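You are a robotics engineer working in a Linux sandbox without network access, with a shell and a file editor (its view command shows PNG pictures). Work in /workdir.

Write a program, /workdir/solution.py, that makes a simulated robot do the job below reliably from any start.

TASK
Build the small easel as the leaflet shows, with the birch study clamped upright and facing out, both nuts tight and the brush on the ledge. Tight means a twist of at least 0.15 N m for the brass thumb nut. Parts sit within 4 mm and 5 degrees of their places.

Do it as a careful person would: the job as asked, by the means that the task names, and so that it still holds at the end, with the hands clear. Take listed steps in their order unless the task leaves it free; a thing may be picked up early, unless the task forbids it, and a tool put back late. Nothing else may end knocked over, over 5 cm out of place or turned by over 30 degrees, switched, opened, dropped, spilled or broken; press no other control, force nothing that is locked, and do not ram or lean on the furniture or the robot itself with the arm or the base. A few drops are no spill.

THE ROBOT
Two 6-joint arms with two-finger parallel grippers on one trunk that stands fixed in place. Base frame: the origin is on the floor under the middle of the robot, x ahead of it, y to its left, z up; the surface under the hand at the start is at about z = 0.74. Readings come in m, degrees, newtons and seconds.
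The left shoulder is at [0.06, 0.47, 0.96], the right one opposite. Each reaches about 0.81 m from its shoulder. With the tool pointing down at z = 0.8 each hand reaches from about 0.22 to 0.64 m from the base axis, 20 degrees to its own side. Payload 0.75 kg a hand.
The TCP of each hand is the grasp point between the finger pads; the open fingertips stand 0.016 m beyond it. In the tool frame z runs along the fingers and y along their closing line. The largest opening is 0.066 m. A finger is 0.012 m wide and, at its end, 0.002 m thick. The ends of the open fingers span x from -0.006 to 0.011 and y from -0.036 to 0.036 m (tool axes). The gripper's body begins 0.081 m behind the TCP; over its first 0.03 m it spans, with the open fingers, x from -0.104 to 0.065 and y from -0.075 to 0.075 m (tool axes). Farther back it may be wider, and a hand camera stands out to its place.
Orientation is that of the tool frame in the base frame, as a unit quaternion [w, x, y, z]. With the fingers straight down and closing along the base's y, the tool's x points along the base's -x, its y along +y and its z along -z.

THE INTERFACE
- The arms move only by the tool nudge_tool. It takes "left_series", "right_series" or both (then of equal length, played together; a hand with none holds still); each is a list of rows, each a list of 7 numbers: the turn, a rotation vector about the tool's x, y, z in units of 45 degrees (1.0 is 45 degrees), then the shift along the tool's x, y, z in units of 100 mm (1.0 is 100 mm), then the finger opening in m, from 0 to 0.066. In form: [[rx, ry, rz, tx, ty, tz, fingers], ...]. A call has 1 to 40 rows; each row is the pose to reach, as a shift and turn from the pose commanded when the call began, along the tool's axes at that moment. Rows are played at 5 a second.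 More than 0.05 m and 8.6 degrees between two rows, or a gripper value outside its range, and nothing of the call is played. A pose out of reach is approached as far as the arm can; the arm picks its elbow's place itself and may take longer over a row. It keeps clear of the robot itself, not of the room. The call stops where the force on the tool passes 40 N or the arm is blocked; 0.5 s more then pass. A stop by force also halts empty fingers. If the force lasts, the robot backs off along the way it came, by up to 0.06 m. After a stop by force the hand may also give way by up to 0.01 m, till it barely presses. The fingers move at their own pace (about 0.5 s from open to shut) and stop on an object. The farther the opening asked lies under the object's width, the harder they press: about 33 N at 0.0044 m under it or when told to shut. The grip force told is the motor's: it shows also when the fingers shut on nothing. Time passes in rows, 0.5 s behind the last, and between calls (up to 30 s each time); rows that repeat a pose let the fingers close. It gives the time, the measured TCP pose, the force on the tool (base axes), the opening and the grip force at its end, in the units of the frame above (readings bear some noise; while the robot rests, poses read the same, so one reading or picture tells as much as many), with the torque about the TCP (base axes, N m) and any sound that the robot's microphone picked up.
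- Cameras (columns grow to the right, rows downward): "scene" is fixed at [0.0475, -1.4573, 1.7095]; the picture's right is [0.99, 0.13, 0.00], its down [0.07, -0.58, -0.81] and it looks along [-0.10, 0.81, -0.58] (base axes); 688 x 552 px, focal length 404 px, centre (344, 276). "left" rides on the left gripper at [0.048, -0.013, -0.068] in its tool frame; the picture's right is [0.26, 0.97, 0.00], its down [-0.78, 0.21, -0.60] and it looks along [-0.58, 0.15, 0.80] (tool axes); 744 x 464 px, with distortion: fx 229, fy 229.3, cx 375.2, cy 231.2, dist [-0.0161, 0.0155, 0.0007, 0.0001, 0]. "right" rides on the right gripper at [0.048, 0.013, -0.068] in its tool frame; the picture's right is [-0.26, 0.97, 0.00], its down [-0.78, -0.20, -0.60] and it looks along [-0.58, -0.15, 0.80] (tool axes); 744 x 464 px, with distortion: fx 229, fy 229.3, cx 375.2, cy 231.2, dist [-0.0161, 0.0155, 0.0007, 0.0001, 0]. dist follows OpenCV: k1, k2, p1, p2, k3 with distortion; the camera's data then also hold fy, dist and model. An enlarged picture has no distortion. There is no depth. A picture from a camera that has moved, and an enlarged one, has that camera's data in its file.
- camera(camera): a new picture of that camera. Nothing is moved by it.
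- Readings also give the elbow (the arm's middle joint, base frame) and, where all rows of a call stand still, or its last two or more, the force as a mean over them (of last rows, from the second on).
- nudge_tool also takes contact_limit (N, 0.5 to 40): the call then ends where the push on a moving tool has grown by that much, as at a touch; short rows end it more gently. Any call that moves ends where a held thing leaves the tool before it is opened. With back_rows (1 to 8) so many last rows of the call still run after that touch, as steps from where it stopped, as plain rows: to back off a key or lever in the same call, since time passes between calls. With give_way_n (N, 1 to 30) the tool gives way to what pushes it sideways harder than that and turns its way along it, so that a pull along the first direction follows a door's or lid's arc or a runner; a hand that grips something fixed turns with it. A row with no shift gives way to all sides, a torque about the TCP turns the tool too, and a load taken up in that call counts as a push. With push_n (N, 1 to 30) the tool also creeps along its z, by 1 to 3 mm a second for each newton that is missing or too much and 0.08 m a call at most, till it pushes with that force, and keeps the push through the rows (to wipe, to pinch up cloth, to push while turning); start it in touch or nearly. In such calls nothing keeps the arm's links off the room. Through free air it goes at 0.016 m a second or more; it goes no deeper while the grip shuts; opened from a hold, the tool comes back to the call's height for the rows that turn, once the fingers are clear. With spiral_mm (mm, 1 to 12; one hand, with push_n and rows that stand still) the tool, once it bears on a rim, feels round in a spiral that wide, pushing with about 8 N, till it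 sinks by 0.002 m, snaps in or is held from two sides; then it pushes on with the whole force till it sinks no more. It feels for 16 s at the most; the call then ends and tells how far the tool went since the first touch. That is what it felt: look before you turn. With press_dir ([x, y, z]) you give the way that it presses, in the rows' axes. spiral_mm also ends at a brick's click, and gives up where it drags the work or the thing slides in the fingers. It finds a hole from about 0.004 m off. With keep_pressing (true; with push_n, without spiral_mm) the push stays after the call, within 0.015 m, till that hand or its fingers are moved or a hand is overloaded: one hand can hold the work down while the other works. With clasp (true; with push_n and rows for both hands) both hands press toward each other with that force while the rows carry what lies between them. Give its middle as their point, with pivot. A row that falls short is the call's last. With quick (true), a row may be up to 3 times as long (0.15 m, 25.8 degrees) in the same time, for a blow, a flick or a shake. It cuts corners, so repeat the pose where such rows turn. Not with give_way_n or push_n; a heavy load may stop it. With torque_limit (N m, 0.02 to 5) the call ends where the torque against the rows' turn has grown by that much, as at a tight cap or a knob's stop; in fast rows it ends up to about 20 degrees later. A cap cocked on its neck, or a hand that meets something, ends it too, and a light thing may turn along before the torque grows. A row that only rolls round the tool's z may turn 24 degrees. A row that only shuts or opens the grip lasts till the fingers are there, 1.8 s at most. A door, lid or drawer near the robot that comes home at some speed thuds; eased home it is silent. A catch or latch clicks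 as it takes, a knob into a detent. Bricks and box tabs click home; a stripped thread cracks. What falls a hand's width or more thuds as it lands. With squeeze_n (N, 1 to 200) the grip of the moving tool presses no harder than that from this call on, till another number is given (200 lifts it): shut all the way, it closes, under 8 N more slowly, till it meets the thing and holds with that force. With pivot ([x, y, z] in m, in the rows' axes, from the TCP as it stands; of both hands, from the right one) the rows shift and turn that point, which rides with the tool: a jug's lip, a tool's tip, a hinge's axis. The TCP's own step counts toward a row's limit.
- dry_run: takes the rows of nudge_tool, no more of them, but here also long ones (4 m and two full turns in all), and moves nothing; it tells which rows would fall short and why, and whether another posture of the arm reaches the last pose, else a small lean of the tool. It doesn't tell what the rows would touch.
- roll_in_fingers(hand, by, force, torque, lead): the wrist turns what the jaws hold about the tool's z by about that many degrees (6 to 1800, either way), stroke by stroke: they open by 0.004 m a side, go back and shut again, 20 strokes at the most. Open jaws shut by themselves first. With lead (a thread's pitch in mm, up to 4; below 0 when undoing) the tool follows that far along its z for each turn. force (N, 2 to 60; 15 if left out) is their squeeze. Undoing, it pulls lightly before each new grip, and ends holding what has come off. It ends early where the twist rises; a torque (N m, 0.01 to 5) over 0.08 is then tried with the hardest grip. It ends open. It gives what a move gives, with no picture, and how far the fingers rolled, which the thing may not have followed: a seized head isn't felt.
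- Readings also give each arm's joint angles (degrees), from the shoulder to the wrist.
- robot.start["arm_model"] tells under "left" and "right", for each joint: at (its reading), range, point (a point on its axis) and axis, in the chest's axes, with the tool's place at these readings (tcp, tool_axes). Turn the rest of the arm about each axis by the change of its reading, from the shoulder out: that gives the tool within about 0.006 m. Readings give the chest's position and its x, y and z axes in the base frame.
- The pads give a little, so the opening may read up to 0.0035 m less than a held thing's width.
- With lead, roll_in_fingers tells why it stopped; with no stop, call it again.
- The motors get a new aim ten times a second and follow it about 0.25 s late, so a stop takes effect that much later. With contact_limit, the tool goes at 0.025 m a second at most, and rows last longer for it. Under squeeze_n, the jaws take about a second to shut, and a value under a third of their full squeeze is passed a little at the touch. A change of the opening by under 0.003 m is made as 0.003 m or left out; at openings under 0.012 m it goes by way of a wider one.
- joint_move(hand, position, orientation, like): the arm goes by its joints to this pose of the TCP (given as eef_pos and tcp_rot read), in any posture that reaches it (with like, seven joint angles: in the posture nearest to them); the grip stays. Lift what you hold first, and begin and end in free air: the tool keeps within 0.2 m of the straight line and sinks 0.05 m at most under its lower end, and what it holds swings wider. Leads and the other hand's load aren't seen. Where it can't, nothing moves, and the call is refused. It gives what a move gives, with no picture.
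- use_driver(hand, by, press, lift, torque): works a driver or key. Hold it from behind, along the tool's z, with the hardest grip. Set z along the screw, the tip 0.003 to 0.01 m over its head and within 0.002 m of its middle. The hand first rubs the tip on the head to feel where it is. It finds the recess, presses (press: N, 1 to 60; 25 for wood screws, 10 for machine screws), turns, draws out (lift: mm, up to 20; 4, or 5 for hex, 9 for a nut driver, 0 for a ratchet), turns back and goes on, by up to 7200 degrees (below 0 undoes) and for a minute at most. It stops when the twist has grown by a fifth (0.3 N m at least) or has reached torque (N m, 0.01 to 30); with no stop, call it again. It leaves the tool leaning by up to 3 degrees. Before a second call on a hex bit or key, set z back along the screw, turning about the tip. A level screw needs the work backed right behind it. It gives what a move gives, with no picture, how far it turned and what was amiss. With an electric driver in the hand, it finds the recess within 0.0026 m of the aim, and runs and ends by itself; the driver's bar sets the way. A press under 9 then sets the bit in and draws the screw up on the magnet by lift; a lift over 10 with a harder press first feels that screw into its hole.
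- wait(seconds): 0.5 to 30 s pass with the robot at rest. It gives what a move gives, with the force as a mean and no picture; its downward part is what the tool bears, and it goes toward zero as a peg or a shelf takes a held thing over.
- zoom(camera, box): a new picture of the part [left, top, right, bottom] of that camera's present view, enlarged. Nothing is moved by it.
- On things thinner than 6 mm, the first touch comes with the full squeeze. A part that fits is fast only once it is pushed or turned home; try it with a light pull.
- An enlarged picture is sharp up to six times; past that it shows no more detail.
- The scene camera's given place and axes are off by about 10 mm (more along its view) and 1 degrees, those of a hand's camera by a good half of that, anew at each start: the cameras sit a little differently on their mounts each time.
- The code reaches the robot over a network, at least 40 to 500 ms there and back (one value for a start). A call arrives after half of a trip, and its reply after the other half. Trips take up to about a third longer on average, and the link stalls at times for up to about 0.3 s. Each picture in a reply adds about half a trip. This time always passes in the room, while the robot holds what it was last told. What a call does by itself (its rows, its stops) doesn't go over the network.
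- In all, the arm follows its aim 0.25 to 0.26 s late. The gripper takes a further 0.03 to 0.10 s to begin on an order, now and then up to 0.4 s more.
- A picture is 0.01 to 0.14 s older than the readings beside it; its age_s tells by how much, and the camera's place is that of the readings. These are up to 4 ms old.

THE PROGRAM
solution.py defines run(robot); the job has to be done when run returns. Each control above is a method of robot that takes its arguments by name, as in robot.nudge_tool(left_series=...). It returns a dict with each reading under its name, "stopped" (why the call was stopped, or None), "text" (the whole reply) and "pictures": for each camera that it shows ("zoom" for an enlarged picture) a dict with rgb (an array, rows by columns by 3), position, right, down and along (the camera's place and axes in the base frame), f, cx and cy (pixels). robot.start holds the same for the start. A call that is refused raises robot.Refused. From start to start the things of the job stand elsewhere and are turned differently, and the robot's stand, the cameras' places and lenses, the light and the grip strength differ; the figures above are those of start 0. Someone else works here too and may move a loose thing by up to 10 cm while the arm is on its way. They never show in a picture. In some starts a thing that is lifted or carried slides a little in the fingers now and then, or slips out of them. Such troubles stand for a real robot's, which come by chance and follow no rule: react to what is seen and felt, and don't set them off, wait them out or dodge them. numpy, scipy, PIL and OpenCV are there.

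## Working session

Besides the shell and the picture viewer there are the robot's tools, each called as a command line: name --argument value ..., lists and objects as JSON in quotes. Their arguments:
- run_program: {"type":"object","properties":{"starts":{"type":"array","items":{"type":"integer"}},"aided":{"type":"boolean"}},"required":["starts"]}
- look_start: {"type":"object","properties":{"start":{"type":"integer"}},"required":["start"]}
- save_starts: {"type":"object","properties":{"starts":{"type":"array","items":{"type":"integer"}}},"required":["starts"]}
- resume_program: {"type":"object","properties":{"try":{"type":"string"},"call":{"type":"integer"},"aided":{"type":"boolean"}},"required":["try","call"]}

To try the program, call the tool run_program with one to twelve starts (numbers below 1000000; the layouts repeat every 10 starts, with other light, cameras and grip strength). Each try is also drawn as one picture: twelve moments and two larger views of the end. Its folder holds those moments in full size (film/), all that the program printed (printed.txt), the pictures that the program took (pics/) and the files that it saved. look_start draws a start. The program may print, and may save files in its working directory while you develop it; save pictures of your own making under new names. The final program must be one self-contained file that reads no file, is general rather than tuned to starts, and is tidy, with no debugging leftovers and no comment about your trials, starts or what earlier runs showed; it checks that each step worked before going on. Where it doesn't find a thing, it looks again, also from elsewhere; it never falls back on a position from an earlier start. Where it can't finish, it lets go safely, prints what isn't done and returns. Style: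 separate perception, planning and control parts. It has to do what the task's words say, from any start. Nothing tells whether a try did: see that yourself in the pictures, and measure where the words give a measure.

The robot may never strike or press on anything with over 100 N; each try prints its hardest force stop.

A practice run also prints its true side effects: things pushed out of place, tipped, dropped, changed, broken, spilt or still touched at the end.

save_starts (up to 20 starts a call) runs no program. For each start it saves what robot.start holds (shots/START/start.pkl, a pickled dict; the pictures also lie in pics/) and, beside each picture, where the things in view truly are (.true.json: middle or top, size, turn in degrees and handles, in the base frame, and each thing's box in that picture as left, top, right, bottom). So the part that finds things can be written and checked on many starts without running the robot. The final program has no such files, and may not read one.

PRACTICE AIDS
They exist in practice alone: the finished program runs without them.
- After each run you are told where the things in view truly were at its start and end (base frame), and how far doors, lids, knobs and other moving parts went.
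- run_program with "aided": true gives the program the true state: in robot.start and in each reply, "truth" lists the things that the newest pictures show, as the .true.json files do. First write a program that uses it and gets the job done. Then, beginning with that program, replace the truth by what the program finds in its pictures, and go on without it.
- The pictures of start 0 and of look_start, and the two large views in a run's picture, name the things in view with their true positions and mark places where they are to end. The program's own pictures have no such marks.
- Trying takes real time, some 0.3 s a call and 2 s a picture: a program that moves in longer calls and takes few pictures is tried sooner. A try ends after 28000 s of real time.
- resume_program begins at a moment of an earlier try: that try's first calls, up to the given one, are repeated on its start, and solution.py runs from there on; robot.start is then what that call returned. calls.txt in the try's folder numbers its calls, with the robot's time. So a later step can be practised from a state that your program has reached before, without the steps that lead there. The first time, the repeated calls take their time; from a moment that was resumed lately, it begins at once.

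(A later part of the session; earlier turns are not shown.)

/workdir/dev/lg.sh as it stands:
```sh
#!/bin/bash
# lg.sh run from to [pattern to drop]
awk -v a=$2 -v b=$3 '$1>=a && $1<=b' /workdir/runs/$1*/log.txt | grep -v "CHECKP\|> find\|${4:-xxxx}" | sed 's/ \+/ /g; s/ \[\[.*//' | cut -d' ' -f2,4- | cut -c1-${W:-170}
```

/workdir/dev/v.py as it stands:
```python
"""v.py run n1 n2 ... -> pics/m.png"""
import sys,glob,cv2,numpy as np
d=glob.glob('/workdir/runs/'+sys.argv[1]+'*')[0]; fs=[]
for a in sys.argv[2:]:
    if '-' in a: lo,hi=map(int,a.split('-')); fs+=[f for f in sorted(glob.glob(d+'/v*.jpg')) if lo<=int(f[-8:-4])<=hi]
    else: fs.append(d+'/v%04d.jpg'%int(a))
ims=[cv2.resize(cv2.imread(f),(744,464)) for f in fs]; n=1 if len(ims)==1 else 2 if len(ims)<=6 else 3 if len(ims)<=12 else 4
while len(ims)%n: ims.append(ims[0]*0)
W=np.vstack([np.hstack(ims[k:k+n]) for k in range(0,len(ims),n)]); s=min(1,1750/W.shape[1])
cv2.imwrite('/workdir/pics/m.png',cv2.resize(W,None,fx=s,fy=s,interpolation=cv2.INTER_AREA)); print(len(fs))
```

```bash
cd /workdir; python dev/v.py 043_start145 831 840 846 855 856 861; sed -n 1,140p src/k_planner.py
```

```text
6
# ============================================================================
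# PLANNING 3: the next step that brings a part nearer to its seat, and where to watch from
# ============================================================================

# action: "seat", "hand over" or "lay". place: the part's pose at the end of it. grasp: that of the other hand.
Step = collections.namedtuple("Step", "action cost place grasp")
RESTING = {side: np.array([shift(x, sign * y, z) @ ry(180) for x, y, z in ((0.3, 0.43, 1.06), (0.3, 0.55, 1.1), (0.38, 0.45, 1.13))])
           for side, sign in zip(SIDES, (1, -1))}
BACKS = np.array([shift(z=-back) for back in (0, STAND_OFF / 2, STAND_OFF)])


class Planner:
    def __init__(self, tracker):
        self.tracker, self.rng = tracker, np.random.default_rng(0)
        self.setbacks, self.tried = collections.Counter(), collections.defaultdict(list)

    def scenery(self, without=()):
        """The bodies of the room and of all parts that no hand holds."""
        tracker = self.tracker
        bodies = [(ROBOT_AND_TABLE, tracker.place("trunk"))]
        if tracker.knows("board"):
            bodies.append((BEYOND_BOARD, tracker.place("board")))
        free = [name for name in tracker.parts() if name not in without and tracker.parent[name] not in SIDES]
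        return bodies + [(shape_of(name), tracker.place(name)) for name in free]

    def arm(self, side, angles=None):
        """The bodies of an arm and of what it holds."""
        tracker = self.tracker
        bodies = arm_bodies(tracker.linkage(side), side, tracker.angles(side) if angles is None else angles, tracker.opening[side])
        return bodies + [(shape_of(name), bodies[-1][1] @ tracker.local[name]) for name in tracker.children(side)]

    def space(self, side, bodies):
        """The room for an arm with what it holds."""
        name = self.tracker.held(side)
        return Space(self.tracker.linkage(side), side, bodies, name and (shape_of(name), self.tracker.local[name]))

    def stand_off(self, side, tool, opening):
        """How far back along the fingers from a pose of the tool the hand is clear of things, or as clear as it gets."""
        backs, space = STAND_OFF + 0.015 * np.arange(6), self.space(side, self.scenery() + self.arm(OTHER[side]))
        postures = space.linkage.solve(np.array([tool @ shift(z=-back) for back in backs]))
        gaps, within = np.full(len(backs), -FAR), np.isfinite(postures).all(axis=1)
        if not within[0]:
            return STAND_OFF / 2
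        gaps[within] = space.gaps(postures[within], opening)
        usable = np.minimum.accumulate(gaps) > min(gaps[0] - 0.002, 0.004)
        return backs[np.where(usable, np.minimum(gaps, PATH_GAP + 0.004) - 0.05 * backs, -1).argmax()]

    def route(self, side, goal, gap=-0.002):
        space, opening = self.space(side, self.scenery() + self.arm(OTHER[side])), self.tracker.opening[side]
        return space.route(self.tracker.angles(side), goal, opening, self.rng) if space.gaps(goal[None], opening)[0] > gap else None

    def costs(self, side, name, grasps, places, lift=EZ * LIFT, without=()):
        """For each grasp and place, the cost of taking the part from there or of setting it down.
        In the grasp that it is held in, or when no other way was found, the fingers may just touch something."""
        if not len(grasps) or not len(places):
            return np.full((len(grasps), max(1, len(places))), np.inf)
        lines = lines_of(np.array(places), grasps, lift)
        space = Space(self.tracker.linkage(side), side, self.scenery((name, *without)))
        gap = -0.001 if self.setbacks["no way"] or len(grasps) == 1 and self.tracker.parent[name] == side else WORK_GAP
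        cost = space.cost_along(lines.reshape(-1, *lines.shape[2:]), np.repeat(grasps.openings, len(places)), gap)
        return cost.reshape(len(grasps), len(places)) + ((grasps.twists(kind(name), np.array(places)) / 0.08) ** 2 if lift.any() else 0)

    # ---- seats

    def easel(self):
        return self.tracker.place("base") @ SOCKETS

    def seats(self, name):
        """The poses in the room, all alike, of the first seat for this kind of part that is still free."""
        tracker, fitting = self.tracker, FITTINGS_OF[kind(name)]
        taken = [tracker.place(other)[:3, 3] for other in tracker.children("base") if kind(other) == kind(name) and other != name]
        seats = [self.easel() @ seat for seat in fitting.seats]
        seat = next(seat for seat in seats if all(np.linalg.norm(seat[:3, 3] - spot) > 0.03 for spot in taken))
        return seat @ np.array(fitting.alike)

    def way_up(self, name):
        """The way from a seat, for each unit of height. The brush comes in at a slant, as it rolls off the lower finger."""
        return self.easel()[:3, :3] @ (EZ - 0.4 * EX * (name == "brush"))

    def over_seat(self, name, seat, height):
        """The pose at a height over a seat (in the base's axes), with the part's holes round the posts as they really stand."""
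        tracker = self.tracker
        place, holes, crossings = shift(*self.way_up(name) * height) @ tracker.place("base") @ seat, [], []
        for post in self.posts(name, seat, height):
            relative = inv(place) @ tracker.place(post)
            crossings.append(relative[:2, 3] - relative[:2, 2] * relative[2, 3] / relative[2, 2])
            holes.append((0, POST_GAP * round(crossings[-1][1] / POST_GAP)))
        if not holes:
            return place
        holes, misses = np.array(holes), np.array(crossings) - holes
        yaw = -(holes[:, 1] @ misses[:, 0]) / (holes[:, 1] @ holes[:, 1] + 1e-9)
        return place @ shift(*misses.mean(axis=0)) @ rz(np.degrees(yaw))

    def offsets(self, name, seat):
        """Where a part's tips are from their way down to a seat, and how high above it, in the sockets' axes."""
        tips, axes = np.outer(FITTINGS_OF[kind(name)].tips, EY), self.easel()[:3, :3]
        now = apply(self.tracker.place(name), tips)
        height = ((now - apply(self.over_seat(name, seat, 0), tips)) @ axes)[:, 2].mean()
        return (now - apply(self.over_seat(name, seat, height), tips)) @ axes + height * EZ

    def progress(self, name):
        """Tells whether a part is "seated", has "entered" its way down and stuck, or is "loose"."""
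        place, fitting = self.tracker.place(name), FITTINGS_OF[kind(name)]
        seat = min(self.seats(name), key=lambda seat: np.dot(apart(seat, place), (1000, 1)))
        offsets, turned = self.offsets(name, inv(self.tracker.place("base")) @ seat), apart(seat, place)[1]
        aside, height = np.abs(offsets[:, :2]).max(), offsets[:, 2].max()
        if aside < 0.004 and height < 0.0035 + fitting.drop * (kind(name) == "nut") and turned < 7:
            return "seated"
        return "entered" if aside < 0.008 and height < fitting.gates[0] + 0.003 and turned < 15 else "loose"

    def approach(self, name):
        """From where a part comes to its seat, as a shift in the room."""
        aside = self.easel()[:3, :3] @ (-0.03, 0, 0.01) * (name == "study")
        return shift(*aside + self.way_up(name) * FITTINGS_OF[kind(name)].top)

    def posts(self, name, seat, height=0.0):
        """The posts that guide a part at a height over its seat (in the base's axes). The rail meets the mast before the studs."""
        tracker = self.tracker
        wanted = {"ledge": "upright", "rail": "mast" if height > 0.035 else "upright", "nut": "upright", "clamp": "mast"}.get(kind(name))
        posts = [post for post in tracker.children("base") if kind(post) == wanted]
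        return [post for post in posts if kind(name) != "nut" or abs(tracker.local[post][1, 3] - seat[1, 3]) < 0.03]

    def seating_costs(self, side, name, grasps):
        """For each grasp and each of the seat's poses. A pose of the hand that has been tried in vain costs more."""
        fitting, seats = FITTINGS_OF[kind(name)], self.seats(name)
        seats = self.over_seat(name, inv(self.tracker.place("base")) @ seats[0], 0) @ inv(seats[0]) @ seats
        drop = self.way_up(name) * fitting.drop
        extra = awkwardness(name, grasps)
        costs, usable = extra[:, None] + 10 * np.abs(np.array(fitting.alike)[:, 1, 3]), np.isfinite(extra)
        costs[usable] += self.costs(side, name, grasps[usable], shift(*drop) @ seats, self.approach(name)[:3, 3] - drop)
        for tool in self.tried[name] if kind(name) != "nut" else ():
            costs += 1.5 * np.all(np.abs(seats @ grasps.poses[:, None] - tool)[..., :3, 2:] < (0.25, 0.015), axis=(2, 3))
        return costs

    def final_grasps(self, name):
        """For each arm the best grasps in which it can seat the part."""
        grasps = grasps_of(kind(name))
        return {side: grasps.best(self.seating_costs(side, name, grasps).min(axis=1), 400) for side in SIDES}

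    # ---- steps with a part in the hand: each gives, for the best of some grasps, its index and the Step
```

View /workdir/pics/m.png

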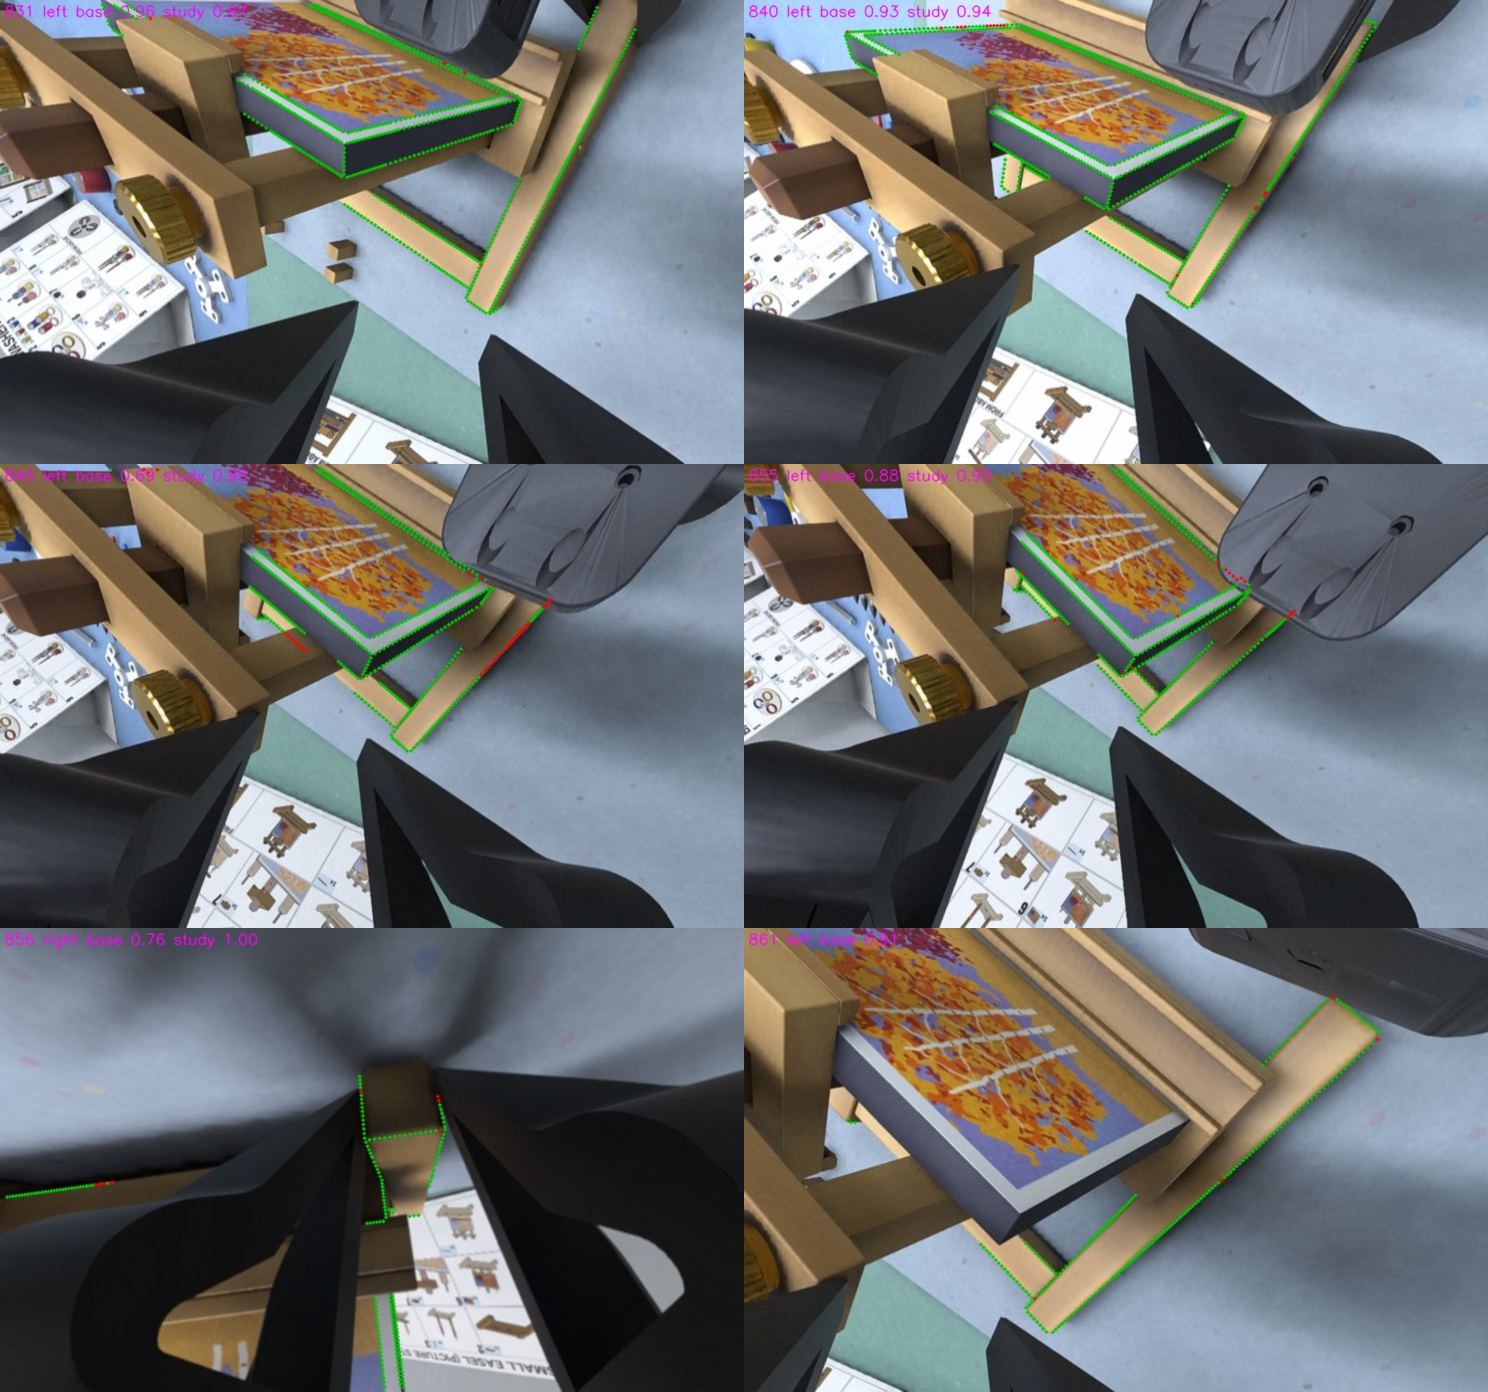

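```bash
cd /workdir; cat src/i_space.py
```

```text
# ============================================================================
# PLANNING 1: keeping clear of things. A body is a shape with its pose.
# ============================================================================

PATH_GAP, WORK_GAP, FAR = 0.014, 0.0015, 0.045
LEVERS = np.array([0.6, 0.6, 0.45, 0.2, 0.25, 0.15]) * np.pi / 180
ROBOT_AND_TABLE = solid_boxes(
    ((-400, 200), span(620), (-260, -120)), ((-100, 50), span(80), (-120, 1100)), ((200, 1500), span(1500), (-320, -220)),
    *(((-40, 150), span(90, y), (-120, -75)) for y in (470, -470)))
BEYOND_BOARD = solid_boxes(
    ((230, 600), span(900), (-11, 110)), ((280, 600), span(900), (100, 300)),
    *((span(250), span(300, y), (-11, 55)) for y in (730, -730)))


def separation(frames, halves, other_frames, other_halves):
    """For pairs of boxes a lower bound of their distance; below zero where they overlap."""
    back = np.swapaxes(frames[..., :3, :3], -1, -2)
    turned = back @ other_frames[..., :3, :3]
    offset = (back @ (other_frames[..., :3, 3:] - frames[..., :3, 3:]))
    size, mine, theirs = np.abs(turned), halves[..., :, None], other_halves[..., None, :]
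    own_faces = np.abs(offset) - mine - (size * theirs).sum(axis=-1, keepdims=True)
    other_faces = np.abs((turned * offset).sum(axis=-2, keepdims=True)) - theirs - (size * mine).sum(axis=-2, keepdims=True)
    a, b = [1, 2, 0], [2, 0, 1]
    edges = np.abs(offset[..., b, :] * turned[..., a, :] - offset[..., a, :] * turned[..., b, :])
    edges -= mine[..., a, :] * size[..., b, :] + mine[..., b, :] * size[..., a, :]
    edges -= theirs[..., a] * size[..., b] + theirs[..., b] * size[..., a]
    edges = np.where(size < 0.999, edges / np.sqrt(np.maximum(1 - size ** 2, 1e-4)), -1)
    return np.maximum.reduce([part.max(axis=(-1, -2)) for part in (own_faces, other_faces, edges)])


class Obstacles:
    """The blocks of some bodies that stand still."""

    def __init__(self, bodies):
        self.frames = np.concatenate([place @ shape.frames for shape, place in bodies])
        self.halves = np.concatenate([shape.halves for shape, _ in bodies])
        self.low, self.high = self.bounds(self.frames, self.halves)

    @staticmethod
    def bounds(frames, halves):
        extent = (np.abs(frames[..., :3, :3]) * halves[..., None, :]).sum(axis=-1)
        return frames[..., :3, 3] - extent, frames[..., :3, 3] + extent

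    def gaps(self, frames, halves, far=FAR):
        """For each row of moving blocks, the least distance to an obstacle, up to far."""
        low, high = self.bounds(frames, halves)
        low, high, result = low - far, high + far, np.full(len(frames), far)
        row, fixed = np.nonzero(np.all((low.min(axis=1)[:, None] < self.high) & (high.max(axis=1)[:, None] > self.low), axis=-1))
        pair, block = np.nonzero(np.all((low[row] < self.high[fixed, None]) & (high[row] > self.low[fixed, None]), axis=-1))
        row, fixed = row[pair], fixed[pair]
        np.minimum.at(result, row, separation(frames[row, block], halves[block], self.frames[fixed], self.halves[fixed]))
        return result

    def gaps_of(self, shape, places, far=FAR):
        return self.gaps(places[:, None] @ shape.frames, shape.halves, far)

    def hand_gaps(self, side, tools, openings, far=FAR):
        """The least distance of a hand for each of its poses."""
        hand, fingers = HANDS[side], finger_blocks(0)
        slid = np.tile(fingers.frames, (len(tools), 1, 1, 1))
        slid[..., 1, 3] += np.sign(fingers.frames[:, 1, 3]) * np.reshape(openings, (-1, 1)) / 2
        frames = np.concatenate([tools[:, None] @ hand.frames, tools[:, None] @ slid], axis=1)
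        return self.gaps(frames, np.vstack([hand.halves + 0.003, fingers.halves]), far)


def arm_bodies(linkage, side, angles, opening):
    frames = linkage.frames(angles)
    return [(LINKS[1], frames[1]), (LINKS[2], frames[2]), (HANDS[side], frames[6]), (finger_blocks(round(1000 * opening)), frames[6])]


class Space:
    """The room that one arm has among some bodies. Its load is a shape with its pose in the tool's axes."""

    def __init__(self, linkage, side, bodies, load=None):
        self.linkage, self.side, self.load, self.obstacles = linkage, side, load, Obstacles(bodies)

    def gaps(self, angles, openings, far=FAR):
        """The least distance of the arm and its load for each posture."""
        openings, result = np.broadcast_to(openings, len(angles)), [np.zeros(0)]
        for start in range(0, len(angles), 200):
            frames, around = self.linkage.frames(angles[start:start + 200]), self.obstacles
            links = np.concatenate([frames[:, k, None] @ shape.frames for k, shape in LINKS.items()], axis=1)
            sizes = np.vstack([shape.halves for shape in LINKS.values()])
            gaps = [around.hand_gaps(self.side, frames[:, 6], openings[start:start + 200], far), around.gaps(links, sizes + 0.008, far)]
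            outer, outer_sizes = HANDS[self.side].frames[-1:], HANDS[self.side].halves[-1:]
            if self.load:
                shape, place = self.load
                gaps.append(around.gaps_of(shape, frames[:, 6] @ place, far))
                outer, outer_sizes = np.vstack([outer, place @ shape.frames]), np.vstack([outer_sizes, shape.halves + 0.012])
            own = separation((frames[:, 6, None] @ outer)[:, :, None], outer_sizes[:, None], links[:, None], sizes[None])
            result.append(np.minimum.reduce(gaps + [own.min(axis=(1, 2)) + 0.008]))
        return np.concatenate(result)

    def cost_along(self, lines, openings, gap, most=3000):
        """The cost of moving the tool along each line of poses: infinite where it cannot, or not with such a gap."""
        angles = self.linkage.solve(lines)
        cost = strain(angles).max(axis=1)
        cost[np.nan_to_num(np.abs(np.diff(angles, axis=1))).max(axis=(1, 2)) > 25] = np.inf
        cost[np.argsort(cost)[most:]] = np.inf
        least, openings = np.full(len(lines), 0.01), np.broadcast_to(openings, len(lines))
        for k in range(lines.shape[1]):
            alive = np.flatnonzero(np.isfinite(cost) & (least > gap))
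            least[alive] = np.minimum(least[alive], self.gaps(angles[alive, k], openings[alive], 0.01))
        return np.where(least > gap, cost + 0.002 / np.maximum(least, WORK_GAP) + 800 * np.maximum(WORK_GAP - least, 0) - 0.2, np.inf)

    def route(self, start, goal, opening, rng):
        """Closely spaced postures from start to goal with their gaps, or None."""
        ends = np.array([start, goal])
        end_gaps = self.gaps(ends, opening)

        def needed(gap, angles):
            """Near a tight end less of a gap will do."""
            return np.minimum((end_gaps - 0.0015 + 0.1 * np.maximum(np.abs(angles[:, None] - ends) @ LEVERS - 0.04, 0)).min(axis=1), gap)

        def leg(gap, a, b):
            path = np.linspace(a, b, 2 + int(np.abs(b - a) @ LEVERS / 0.014))
            gaps = self.gaps(path, opening)
            return path, gaps, gaps - needed(gap, path)

        legs = self.search(ends, functools.partial(leg, PATH_GAP))
        for width, gap in zip((0.6, 1, 1.5, 1, 2.2), PATH_GAP * np.array([1, 1, 1, 0.6, 0.6])):
            if legs:
                break
            nodes = start + (goal - start) * np.clip(rng.uniform(-0.4, 1.4, (170, 1)), 0, 1)
            nodes += rng.normal((0, -8, 0, 0, 0, 0), (10, 12, 14, 20, 18, 20), (170, 6)) * width * rng.uniform(0.2, 1, (170, 1))
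            nodes = np.vstack([np.clip(nodes, LOWEST, HIGHEST), self.retreats(ends, rng)])
            legs = self.search(np.vstack([ends, nodes[self.gaps(nodes, opening) > 1.3 * needed(gap, nodes)]]), functools.partial(leg, gap))
        return legs and tuple(np.concatenate(part) for part in zip(*legs))[:2]

    def retreats(self, ends, rng, count=70):
        """Postures in which the tool has risen or drawn back from one of the ends, without turning."""
        tools = self.linkage.tool(ends)[rng.integers(0, 2, count)]
        ways = np.where(rng.random((count, 1)) < 0.5, EZ, -tools[:, :3, 2]) + rng.normal(size=(count, 3)) * rng.choice((0, 0.5, 1.5), (count, 1))
        tools[:, :3, 3] += unit(ways) * rng.uniform(0.02, 0.14, (count, 1))
        angles = self.linkage.solve(tools)
        return angles[np.isfinite(angles).all(axis=1)]

    @staticmethod
    def search(nodes, leg):
        """A short chain of free legs from the first node to the second, or None. Legs near a spot that was blocked grow dearer."""
        points, tried = nodes * LEVERS, {}
        squares = ((points[:, None] - points) ** 2).sum(axis=-1) + 1e-9
        lengths = np.sqrt(squares) + 0.3 * squares + 0.02
        while len(tried) < 100:
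            before, chain = dijkstra(lengths, indices=1, return_predecessors=True)[1], [0]
            while chain[-1] > 1 or len(chain) == 1:
                chain.append(before[chain[-1]])
            if chain[-1] < 0:
                break
            pairs = list(zip(chain, chain[1:]))
            for a, b in pairs:
                path, _, spare = tried[a, b] = tried.get((a, b)) or leg(nodes[a], nodes[b])
                if spare.min() < 0:
                    near = ((points - path[spare.argmin()] * LEVERS) ** 2).sum(axis=1)
                    along = np.clip((squares + near[:, None] - near) / (2 * squares), 0, 1)
                    passing = (1 - along) * near[:, None] + along * near - along * (1 - along) * squares
                    lengths += (lengths > 0) * 0.15 * np.exp(-passing / 0.04 ** 2)
                    lengths[a, b] = lengths[b, a] = 0
                    break
            else:
                return [tried[pair] for pair in pairs]
        return None
```

```bash
cd /workdir; sed -n '/def grasp_along/,/def view(/p' src/k_planner.py; W=170 dev/lg.sh 043_start146 250 417 'grip|move|see' | grep -v " = " | head -90
```

```text
    def grasp_along(self, name, places):
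        """The arm and the grasp that can drag a part through the most of some poses, and through how many; or None.
        Pulling is preferred, as the study tends to creep on an easel that is pushed."""
        every, start, riders, options = grasps_of(name, dragged=True), self.tracker.place(name), self.tracker.children(name), []
        pushing = every.poses[:, 1, 3] * (inv(start) @ places[-1])[1, 3] < 0
        for side in SIDES:
            liking = 1.5 * pushing + self.rng.uniform(0, self.setbacks["drag"], len(every))
            grasps = every.best(self.costs(side, name, every, [start], np.zeros(3))[:, 0] + liking, 3000 // len(places))
            costs = np.maximum.accumulate(self.costs(side, name, grasps, places, np.zeros(3), riders), axis=1) + grasps.costs[:, None]
            costs += np.linspace(6, 0, len(places)) - 1.5 * (np.arange(len(places)) == len(places) - 1)
            if np.isfinite(costs).any():
                index, last = np.unravel_index(costs.argmin(), costs.shape)
                options.append((costs[index, last], side, grasps[index], last + 1))
        return min(options, key=lambda option: option[0])[1:] if options else None

    # ---- views

    def cameras(self, side, foci, distances, elevations, pitches, count=1500):
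        """Camera poses within reach that have a focus so far above the picture's middle; their postures and costs."""
        rng, mount = self.rng, self.tracker.local[side + " camera"]
        around = spin(2, rng.uniform(0, 360, count)) @ spin(1, 90 + rng.uniform(*elevations, count))
        turns = around @ spin(2, rng.uniform(0, 360, count)) @ spin(0, -rng.uniform(*pitches, count))
        cameras = poses(turns, rng.choice(foci, count) - around[:, :, 2] * rng.uniform(*distances, (count, 1)))
        angles = self.tracker.linkage(side).solve(cameras @ inv(mount))
        within = np.isfinite(angles).all(axis=1)
        return cameras[within], angles[within], strain(angles[within]) + self.way(side, angles[within])

    def free_among(self, side, angles, costs, bodies, count):
        """The indices of the cheapest postures that keep clear of some bodies."""
        order = np.argsort(costs)[:4 * count]
        return order[self.space(side, bodies).gaps(angles[order], self.tracker.opening[side]) > PATH_GAP + 0.006][:count]

    def overview(self, side, points, wants, shown):
        """High postures, the best first, that show most of some points by how much each is wanted; and that amount.
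        shown tells for points in the camera's axes whether they are in its open view."""
        cameras, angles, costs = self.cameras(side, points[wants > 0.2 * wants.max()], (0.25, 0.46), (50, 90), (0, 35), 2500)
        local = np.einsum("npi,nij->npj", points - cameras[:, None, :3, 3], cameras[:, :3, :3])
        sharpness = ramp((cameras[:, 2, 3, None] - BOARD_TOP) / (local ** 2).sum(axis=2), 0.8, 2.2)
        gains = (shown(local) * sharpness) @ wants * (cameras[:, 2, 3] > BOARD_TOP + 0.24) / (1 + 0.3 * costs)
        best = self.free_among(side, angles, -gains, self.scenery(), 5)
        return angles[best], gains[best].max(initial=0)

    def view(self, side, focus, subjects, distances=(0.12, 0.32), elevations=(5, 80), busy=(), used=()):
250 move right 2mm err [-0.1 0.4 -0.6] 0.4deg F [-6.1 -0.3 0.5] w 24.8
251 move right 19mm err [-0.1 -0. 0.1] 0.2deg F [-5.9 -1.4 0.8] w 24.8
252 grip right 0.0 -> 13.3 33.3
253 move right 55mm err [-1.2 2.9 -2.2] 0.5deg F [-0.5 0. -4. ] w 11.5
254 see 254 right base 0.88/222
254 > watch left [ 0.7 -0.3 0.9] [study]
255 move left 120mm err [-0.7 -0.2 1.1] 0.5deg F [-2.1 3.8 2.1] w 29.7
256 see 256 left study 0.96/477
256 PLAN study [right,pinch[ 0. -30.4 113.7] z[-0. 0.8 -0.6] y[-1. -0. 0.],seat 1.0] [ 19. 45. 60. 56. 73. -83.]
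256 > park left
257 move left 623mm err [ 0.6 -0.2 0. ] 0.3deg F [ 2.3 -0.2 1.5] w 29.7
258 move right 239mm err [-0.7 0.5 -0.8] 0.3deg F [ 1.1 -0.1 0.6] w 11.5
258 > watch left [ 0.5 -0.1 0.8] [study,ledge]
259 move left 503mm err [-1. -0.4 0.3] 0.3deg F [-1. 3.6 0.4] w 29.7
260 see 260 right base 0.99/120
261 see 261 left base 0.86/149 ledge 0.70/456 study 0.96/227
261 * study offs [-30.2 0.1 40.2 -30. 0.1 40.6] turn [-0.3 -0. 0.2] doubt 0.72 pinch [ -0.4 -30.3 112.7] z [ -0.9 45.4 -35. ]
261 > line_up 0.0120
262 move right 42mm err [-0.7 -0.8 -2.3] 0.4deg F [-7.7 -1.5 -2. ] w 11.5
263 move right 3mm err [-0.9 -0.8 -2.4] 0.3deg F [-7.5 -1.3 -0.9] w 11.5
264 move right 3mm err [-0.7 -0.6 -1.9] 0.4deg F [-6.7 -2.4 -1.3] w 11.5
265 move right 2mm err [ 0. 0.3 -0.7] 0.3deg F [-2. -0.5 -0.9] w 11.5
266 see 266 right base 0.92/175 ledge 0.61/173 study 0.93/120
267 see 267 left base 0.72/229 ledge 0.76/779 study 0.97/389
267 * study offs [-0.6 1.3 12.7 -0.4 1.3 12.3] turn [0.3 0.3 0.2] doubt 0.30 pinch [ -0.1 -30.2 112. ] z [ -0.6 45.3 -35. ]
268 move right 1mm err [-0. 0. 0.3] 0.2deg F [ 4.1 0.8 -2.8] w 11.5
269 see 269 right base 0.91/175 ledge 0.62/171 study 0.94/121
270 see 270 left base 0.74/230 ledge 0.76/776 study 0.98/390
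270 * study offs [-0.6 -0.3 12. -0.4 -0.3 12.2] turn [-0.2 -0. 0.1] doubt 0.27 pinch [ -0. -30.2 112. ] z [ -0.5 45.4 -35. ]
270 > lower -0.0030
271 move right 15mm contact err [1.3 1. 3.8] 0.6deg F [ 2.5 -0.9 4.1] w 11.5
272 see 272 right base 0.92/189 ledge 0.67/179
273 see 273 left base 0.74/246 ledge 0.78/735 study 0.97/304
273 * study offs [1.7 1.9 1.2 1.9 1.9 1. ] turn [ 0.1 -0.3 0.1] doubt 0.57 pinch [ -0. -30.2 112.2] z [ -0.6 45.6 -34.6]
273 > let_go right
275 grip right 24.5 -> 24.5 0.1
276 move right 65mm contact err [ 0.8 -0.4 1.2] 0.1deg F [-0.1 -0.7 -2.6] w 24.5
277 see 277 left base 0.80/237 study 0.99/316
278 see 278 right base 0.91/302 study 0.96/253
278 STEP 8
278 STEP 9
278 > visit study
278 > watch right [ 0.5 -0.1 0.9] [study]
279 move right 125mm err [-0. -0.4 -5. ] 0.6deg F [ 0.3 -0.2 -0.2] w 24.5
280 see 280 right base 0.93/17 study 0.95/563
280 PLAN drag study 25 [right,pinch[ 0. -83.5 50. ] z[ 0. 1. -0.2] y[-1. -0. -0.],23] [523.1 -23.2 809.7]
280 > reach_for right study pinch[ 0. -83.5 50. ] z[ 0. 1. -0.2] y[-1. -0. -0.]
281 move right 193mm err [1.5 0.4 1.3] 0.4deg F [ 2. -0.1 1. ] w 24.5
282 grip right 25.0 -> 24.5 0.0
283 see 283 right base 0.79/300 study 0.86/244
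284 move right 30mm err [ 0.3 0.3 -0.4] 0.2deg F [-3.8 -0.6 3.2] w 24.5
285 see 285 right base 0.78/297 study 0.89/243
286 move right 20mm err [-0.2 0.7 0.7] 0.4deg F [-3.4 -1.1 2.6] w 24.5
287 grip right 0.0 -> 11.5 32.8
287 > watch left [ 0.5 -0.1 0.9] [base,study]
288 move left 76mm err [-0.7 -0.8 -0. ] 0.1deg F [ 0.5 -0.2 -2.2] w 29.7
289 move right 9mm contact err [ 0.2 -1.2 0.2] 0.4deg F [-3.5 -2.6 2.9] w 11.5
290 see 290 left base 0.82/99 study 0.98/471
291 see 291 right base 0.80/266 study 0.89/197
291 * drag study [-36.1 -60. 59.5] yaw 0.8 wrist 0.6 friction 1.8 study [-36.1 -60. 59.5] [0. 0.1 0.7]
292 move right 9mm contact err [ 0.4 -1.1 0.5] 0.5deg F [-3.3 -1.9 1.6] w 11.5
293 see 293 left base 0.84/93 study 0.99/413
294 see 294 right base 0.80/273 study 0.89/196
294 * drag study [-36.2 -52.6 59.5] yaw 0.6 wrist 0.6 friction 2.1 study [-36.2 -52.6 59.5] [ 0. -0.1 0.6]
295 move right 9mm contact err [0.1 0.1 0.5] 0.4deg F [-3.7 -1.2 2.1] w 11.5
296 see 296 left base 0.81/91 study 0.98/364
297 see 297 right base 0.79/264 study 0.90/188
297 * drag study [-36.5 -43.6 59.5] yaw 0.5 wrist 0.9 friction 2.1 study [-36.5 -43.6 59.5] [ 0. -0.3 0.5]
298 move right 8mm contact err [ 0.6 -0.3 0.5] 0.4deg F [-4.9 -1.7 2. ] w 11.5
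299 see 299 left base 0.83/90 study 0.98/347
300 see 300 right base 0.79/263 study 0.90/190
300 * drag study [-36.2 -35.5 59.6] yaw 0.7 wrist 1.3 friction 2.1 study [-36.2 -35.5 59.6] [ 0. -0.4 0.7]
301 move right 8mm contact err [ 1.3 -1.7 0.5] 0.3deg F [-4.2 -2.7 2.9] w 11.5
302 see 302 left base 0.83/88 study 0.98/335
303 see 303 right base 0.79/259 study 0.90/189
303 * drag study [-36.2 -28.6 59.5] yaw 0.8 wrist 1.5 friction 2.6 study [-36.2 -28.6 59.5] [ 0. -0.1 0.8]
304 move right 7mm contact err [0.7 0.5 0.4] 0.4deg F [-4.3 -2.9 3.2] w 11.5
305 see 305 left base 0.83/86 study 0.99/323
306 see 306 right base 0.78/243 study 0.90/190
306 * drag study [-36.7 -20.9 59.6] yaw 0.7 wrist 1.5 friction 2.5 study [-36.7 -20.9 59.6] [ 0.1 -0.2 0.7]
307 move right 8mm contact err [ 0.5 -1.3 0.8] 0.4deg F [-3.6 -1.9 2.7] w 11.5
308 see 308 left base 0.83/85 study 0.99/307
309 see 309 right base 0.81/225 study 0.89/191
309 * drag study [-37. -15.1 59.8] yaw 0.7 wrist 1.6 friction 2.9 study [-37. -15.1 59.8] [ 0. -0.3 0.6]
310 move right 7mm contact err [-0.8 2.9 0.7] 0.2deg F [-3.2 -1.3 1.3] w 11.5
311 see 311 left base 0.81/84 study 0.96/288
312 see 312 right base 0.86/204 study 0.83/189
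312 * drag study [-37.4 -5.1 59.8] yaw 0.0 wrist 1.0 friction 1.9 study [-37.4 -5.1 59.8] [-0.1 1.3 0. ]
312 > let_go right
314 grip right 24.5 -> 24.5 0.0
```

```bash
cd /workdir; W=170 dev/lg.sh 043_start146 314 417 'XXX' | grep -v " = " | grep -vE "see|grip" | head -100
```

```text
315 move right 50mm contact err [1.8 0.3 1.1] 0.1deg F [ 5.4 0.6 -2.8] w 24.5
317 * drag study [-37.5 -5. 59.9] yaw 0.0 wrist 1.1 friction 1.9 study [-37.5 -5. 59.9] [0. 2.3 0. ]
317 > visit study
317 > watch right [ 0.5 -0. 0.9] [study]
318 move right 129mm err [ 1.3 -0. 1.3] 0.2deg F [-3.3 -2.4 0.1] w 24.5
319 PLAN drag study 2 [right,pinch[ 0. -83.5 65. ] z[ 0. 1. -0.] y[-1. -0. -0.],1] [522.7 -22.9 809.7]
319 > reach_for right study pinch[ 0. -83.5 65. ] z[ 0. 1. -0.] y[-1. -0. -0.]
320 move right 130mm err [ 0.8 -0.2 1.6] 0.2deg F [0.7 0.8 0.8] w 24.5
323 move right 30mm err [ 1.2 -0.8 1.4] 0.3deg F [-1.2 -0.1 1. ] w 24.5
324 move right 2mm err [ 0.3 -0. -0.6] 0.2deg F [-0.5 0.5 2.2] w 24.5
326 move right 20mm err [ 0.2 -0.1 0.4] 0.4deg F [-4.9 -1.7 2.4] w 24.5
327 > watch left [ 0.5 -0. 0.9] [base,study]
328 move left 53mm err [ 0.3 0.1 -1.1] 0.2deg F [-3.1 5.2 -1.3] w 29.7
328 > let_go right
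331 move right 50mm contact err [ 0.8 -0.7 2.2] 0.2deg F [ 4.6 1.4 -2.7] w 24.5
333 * drag study [-36.5 -4.7 59.9] yaw 0.2 wrist -0.2 friction 1.5 study [-36.5 -4.7 59.9] [0. 2.1 0.2]
333 > visit study
333 > watch right [ 0.5 -0. 0.9] [study]
334 move right 134mm err [ 1.4 -0.2 2.9] 0.4deg F [-0.8 0.2 -1.7] w 24.5
335 PLAN drag study 2 [right,pinch[ 0. -83.5 65. ] z[ 0. 1. -0.] y[-1. -0. -0.],1] [522.4 -23. 809.7]
335 > reach_for right study pinch[ 0. -83.5 65. ] z[ 0. 1. -0.] y[-1. -0. -0.]
337 move right 139mm err [-0.4 -1.2 -2.5] 0.7deg F [-3. 0.2 1.3] w 24.5
340 move right 31mm err [0.4 0.2 0.1] 0.4deg F [-4.5 -1.5 1.9] w 24.5
342 move right 20mm err [-0.1 -0.2 0.3] 0.2deg F [-4.5 -1.6 1.9] w 24.5
343 > watch left [ 0.5 -0. 0.9] [base,study]
344 move left 27mm err [ 0.6 -0.3 0.6] 0.1deg F [ 1.6 -5.9 -0.4] w 29.7
344 > let_go right
347 move right 50mm contact err [ 0.9 -0.2 0.7] 0.1deg F [ 3.2 -0.1 -2.8] w 24.5
349 * drag study [-36.5 -4.3 59.8] yaw 0.5 wrist 0.1 friction 1.5 study [-36.5 -4.3 59.8] [0.1 2.1 0.5]
349 > visit study
349 > watch right [ 0.5 -0. 0.9] [study]
350 move right 131mm err [-0.1 -0.7 0.9] 0.1deg F [ 1.9 0.1 -1.9] w 24.5
351 PLAN drag study 2 [right,pinch[ 0. -83.5 65. ] z[ 0. 1. -0.] y[-1. -0. -0.],1] [521.9 -23.2 809.7]
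351 > reach_for right study pinch[ 0. -83.5 65. ] z[ 0. 1. -0.] y[-1. -0. -0.]
352 move right 132mm err [-0.2 -0.2 2.5] 0.2deg F [0.6 0.1 0.7] w 24.5
355 move right 30mm err [-0.8 -0.9 -0.9] 0.3deg F [-3.6 -1.4 1.6] w 24.5
357 move right 21mm err [-0.1 -0.3 0.4] 0.3deg F [-5.1 -1.1 1.6] w 24.5
358 > watch left [ 0.5 -0. 0.9] [base,study]
359 move left 37mm err [-0.3 -0.7 -1.3] 0.2deg F [ 3.4 -5.9 -0.2] w 29.7
359 > let_go right
362 move right 50mm contact err [1.3 0.3 1.2] 0.2deg F [ 4.9 1.8 -2.9] w 24.5
364 * drag study [-35.6 -3.9 59.7] yaw 0.6 wrist -0.1 friction 1.5 study [-35.6 -3.9 59.7] [0. 1.5 0.6]
364 > visit study
364 > watch right [ 0.5 -0. 0.9] [study]
365 move right 137mm err [-0.2 -0.3 1. ] 0.4deg F [-0.6 -0.2 -2.3] w 24.5
366 PLAN drag study 2 [right,pinch[ 0. -83.5 50. ] z[ 0. 1. -0.] y[-1. -0. -0.],1] [521.9 -23.4 809.7]
366 > reach_for right study pinch[ 0. -83.5 50. ] z[ 0. 1. -0.] y[-1. -0. -0.]
367 move right 149mm err [0.8 0.2 0.6] 0.3deg F [0. 0.2 1.3] w 24.5
370 move right 30mm err [-0.6 -0.4 -0.2] 0.3deg F [-4.8 -2.5 2.2] w 24.5
372 move right 20mm err [-0.6 -1. 0. ] 0.2deg F [-4.7 -1.3 1.9] w 24.5
373 > watch left [ 0.5 -0. 0.9] [base,study]
374 move left 52mm err [-0.1 -0.9 0.2] 0.2deg F [-2.4 7.6 -1.2] w 29.7
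374 > let_go right
377 move right 50mm contact err [ 1.4 -0.3 -0.7] 0.2deg F [ 4.5 0.8 -2.7] w 24.5
379 * drag study [-35.7 -3.5 59.6] yaw 0.1 wrist -0.1 friction 1.5 study [-35.7 -3.5 59.6] [0. 1.9 0.1]
379 > visit study
379 > watch right [ 0.5 -0. 0.9] [study]
381 move right 166mm err [ 0.3 -0.1 1.5] 0.3deg F [ 3.6 2.6 -1. ] w 24.5
382 PLAN drag study 2 [right,pinch[ 0. -83.5 50. ] z[ 0. 1. -0.] y[-1. -0. -0.],1] [522.1 -23.1 809.7]
382 > reach_for right study pinch[ 0. -83.5 50. ] z[ 0. 1. -0.] y[-1. -0. -0.]
384 move right 166mm err [-1. 0.3 -1.8] 0.4deg F [-1.5 -0.1 3.7] w 24.5
387 move right 30mm err [-0.2 0.6 0.5] 0.3deg F [-3.9 -1.1 2.5] w 24.5
389 move right 20mm err [-0.7 -0.3 0.9] 0.2deg F [-4.2 -2.6 2.3] w 24.5
390 > watch left [ 0.5 -0. 0.9] [base,study]
391 move left 55mm err [ 1. -0.1 -0.5] 0.3deg F [ 4.2 -6.6 1.1] w 29.7
391 > let_go right
394 move right 50mm contact err [ 0.6 0.3 -0.7] 0.3deg F [ 5. 1.7 -2.8] w 24.5
396 * drag study [-35.7 -3.2 59.4] yaw 0.2 wrist -0.1 friction 1.5 study [-35.7 -3.2 59.4] [0.1 1.8 0.1]
396 > visit study
396 > watch right [ 0.5 -0. 0.9] [study]
397 move right 168mm err [-0.2 0.5 -0.1] 0.2deg F [ 1.4 1. -1.7] w 24.5
398 PLAN drag study 2 [right,pinch[ 0. -83.5 50. ] z[ 0. 1. -0.] y[-1. -0. -0.],1] [522.1 -22.9 809.7]
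398 > reach_for right study pinch[ 0. -83.5 50. ] z[ 0. 1. -0.] y[-1. -0. -0.]
399 move right 168mm err [ 0. -0.1 0.3] 0.1deg F [1.5 0.4 0.9] w 24.5
402 move right 30mm err [ 0. 0.2 -0.3] 0.2deg F [-4.6 -0.8 2.6] w 24.5
404 move right 20mm err [-0.2 0.5 0.7] 0.2deg F [-4.2 -2.7 2.1] w 24.5
405 > watch left [ 0.5 -0. 0.9] [base,study]
406 move left 51mm err [ 1. -0.7 1.3] 0.3deg F [-1.8 4.6 -0.8] w 29.7
406 > let_go right
409 move right 50mm contact err [ 0.5 -0.6 -0.1] 0.1deg F [ 5.1 1.4 -3. ] w 24.5
411 * drag study [-35.2 -3. 59.4] yaw 0.1 wrist 0.1 friction 1.5 study [-35.2 -3. 59.4] [0.1 1.5 0.1]
411 > visit study
411 > watch right [ 0.5 -0. 0.9] [study]
412 move right 148mm err [1.5 0.5 1. ] 0.5deg F [-1.3 -0.9 1.6] w 24.5
413 PLAN drag study 1 None [521.9 -22.9 809.7]
413 TROUBLE there is no way to drag the study
413 TROUBLE the study is not in the middle
414 > park left
415 move left 464mm err [ 0.6 -1. 0.1] 0.2deg F [ 2. -2. 1.2] w 29.7
415 > park right
416 move right 432mm err [ 1. -1.3 0.7] 0.1deg F [2. 0.9 1.3] w 24.5
416 > park left
417 move left 1mm err [-0.4 -0.1 -0.1] 0.1deg F [ 3. -1.1 1.1] w 29.7
417 END base room [559.2 -23.1 774. ] -0.3
417 END board room [543.6 -22.2 759.5] -0.1
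417 END ledge base [522.5 -22.8 807.1] -0.2
417 END mast base [554.5 -23.5 885.1] -0.4
417 END upright 1 base [553.1 46.2 877.9] -1.7
417 END upright 2 base [552.3 -94.7 877.6] -4.2
417 END rail room [573.5 345.1 758.3] -92.6
```

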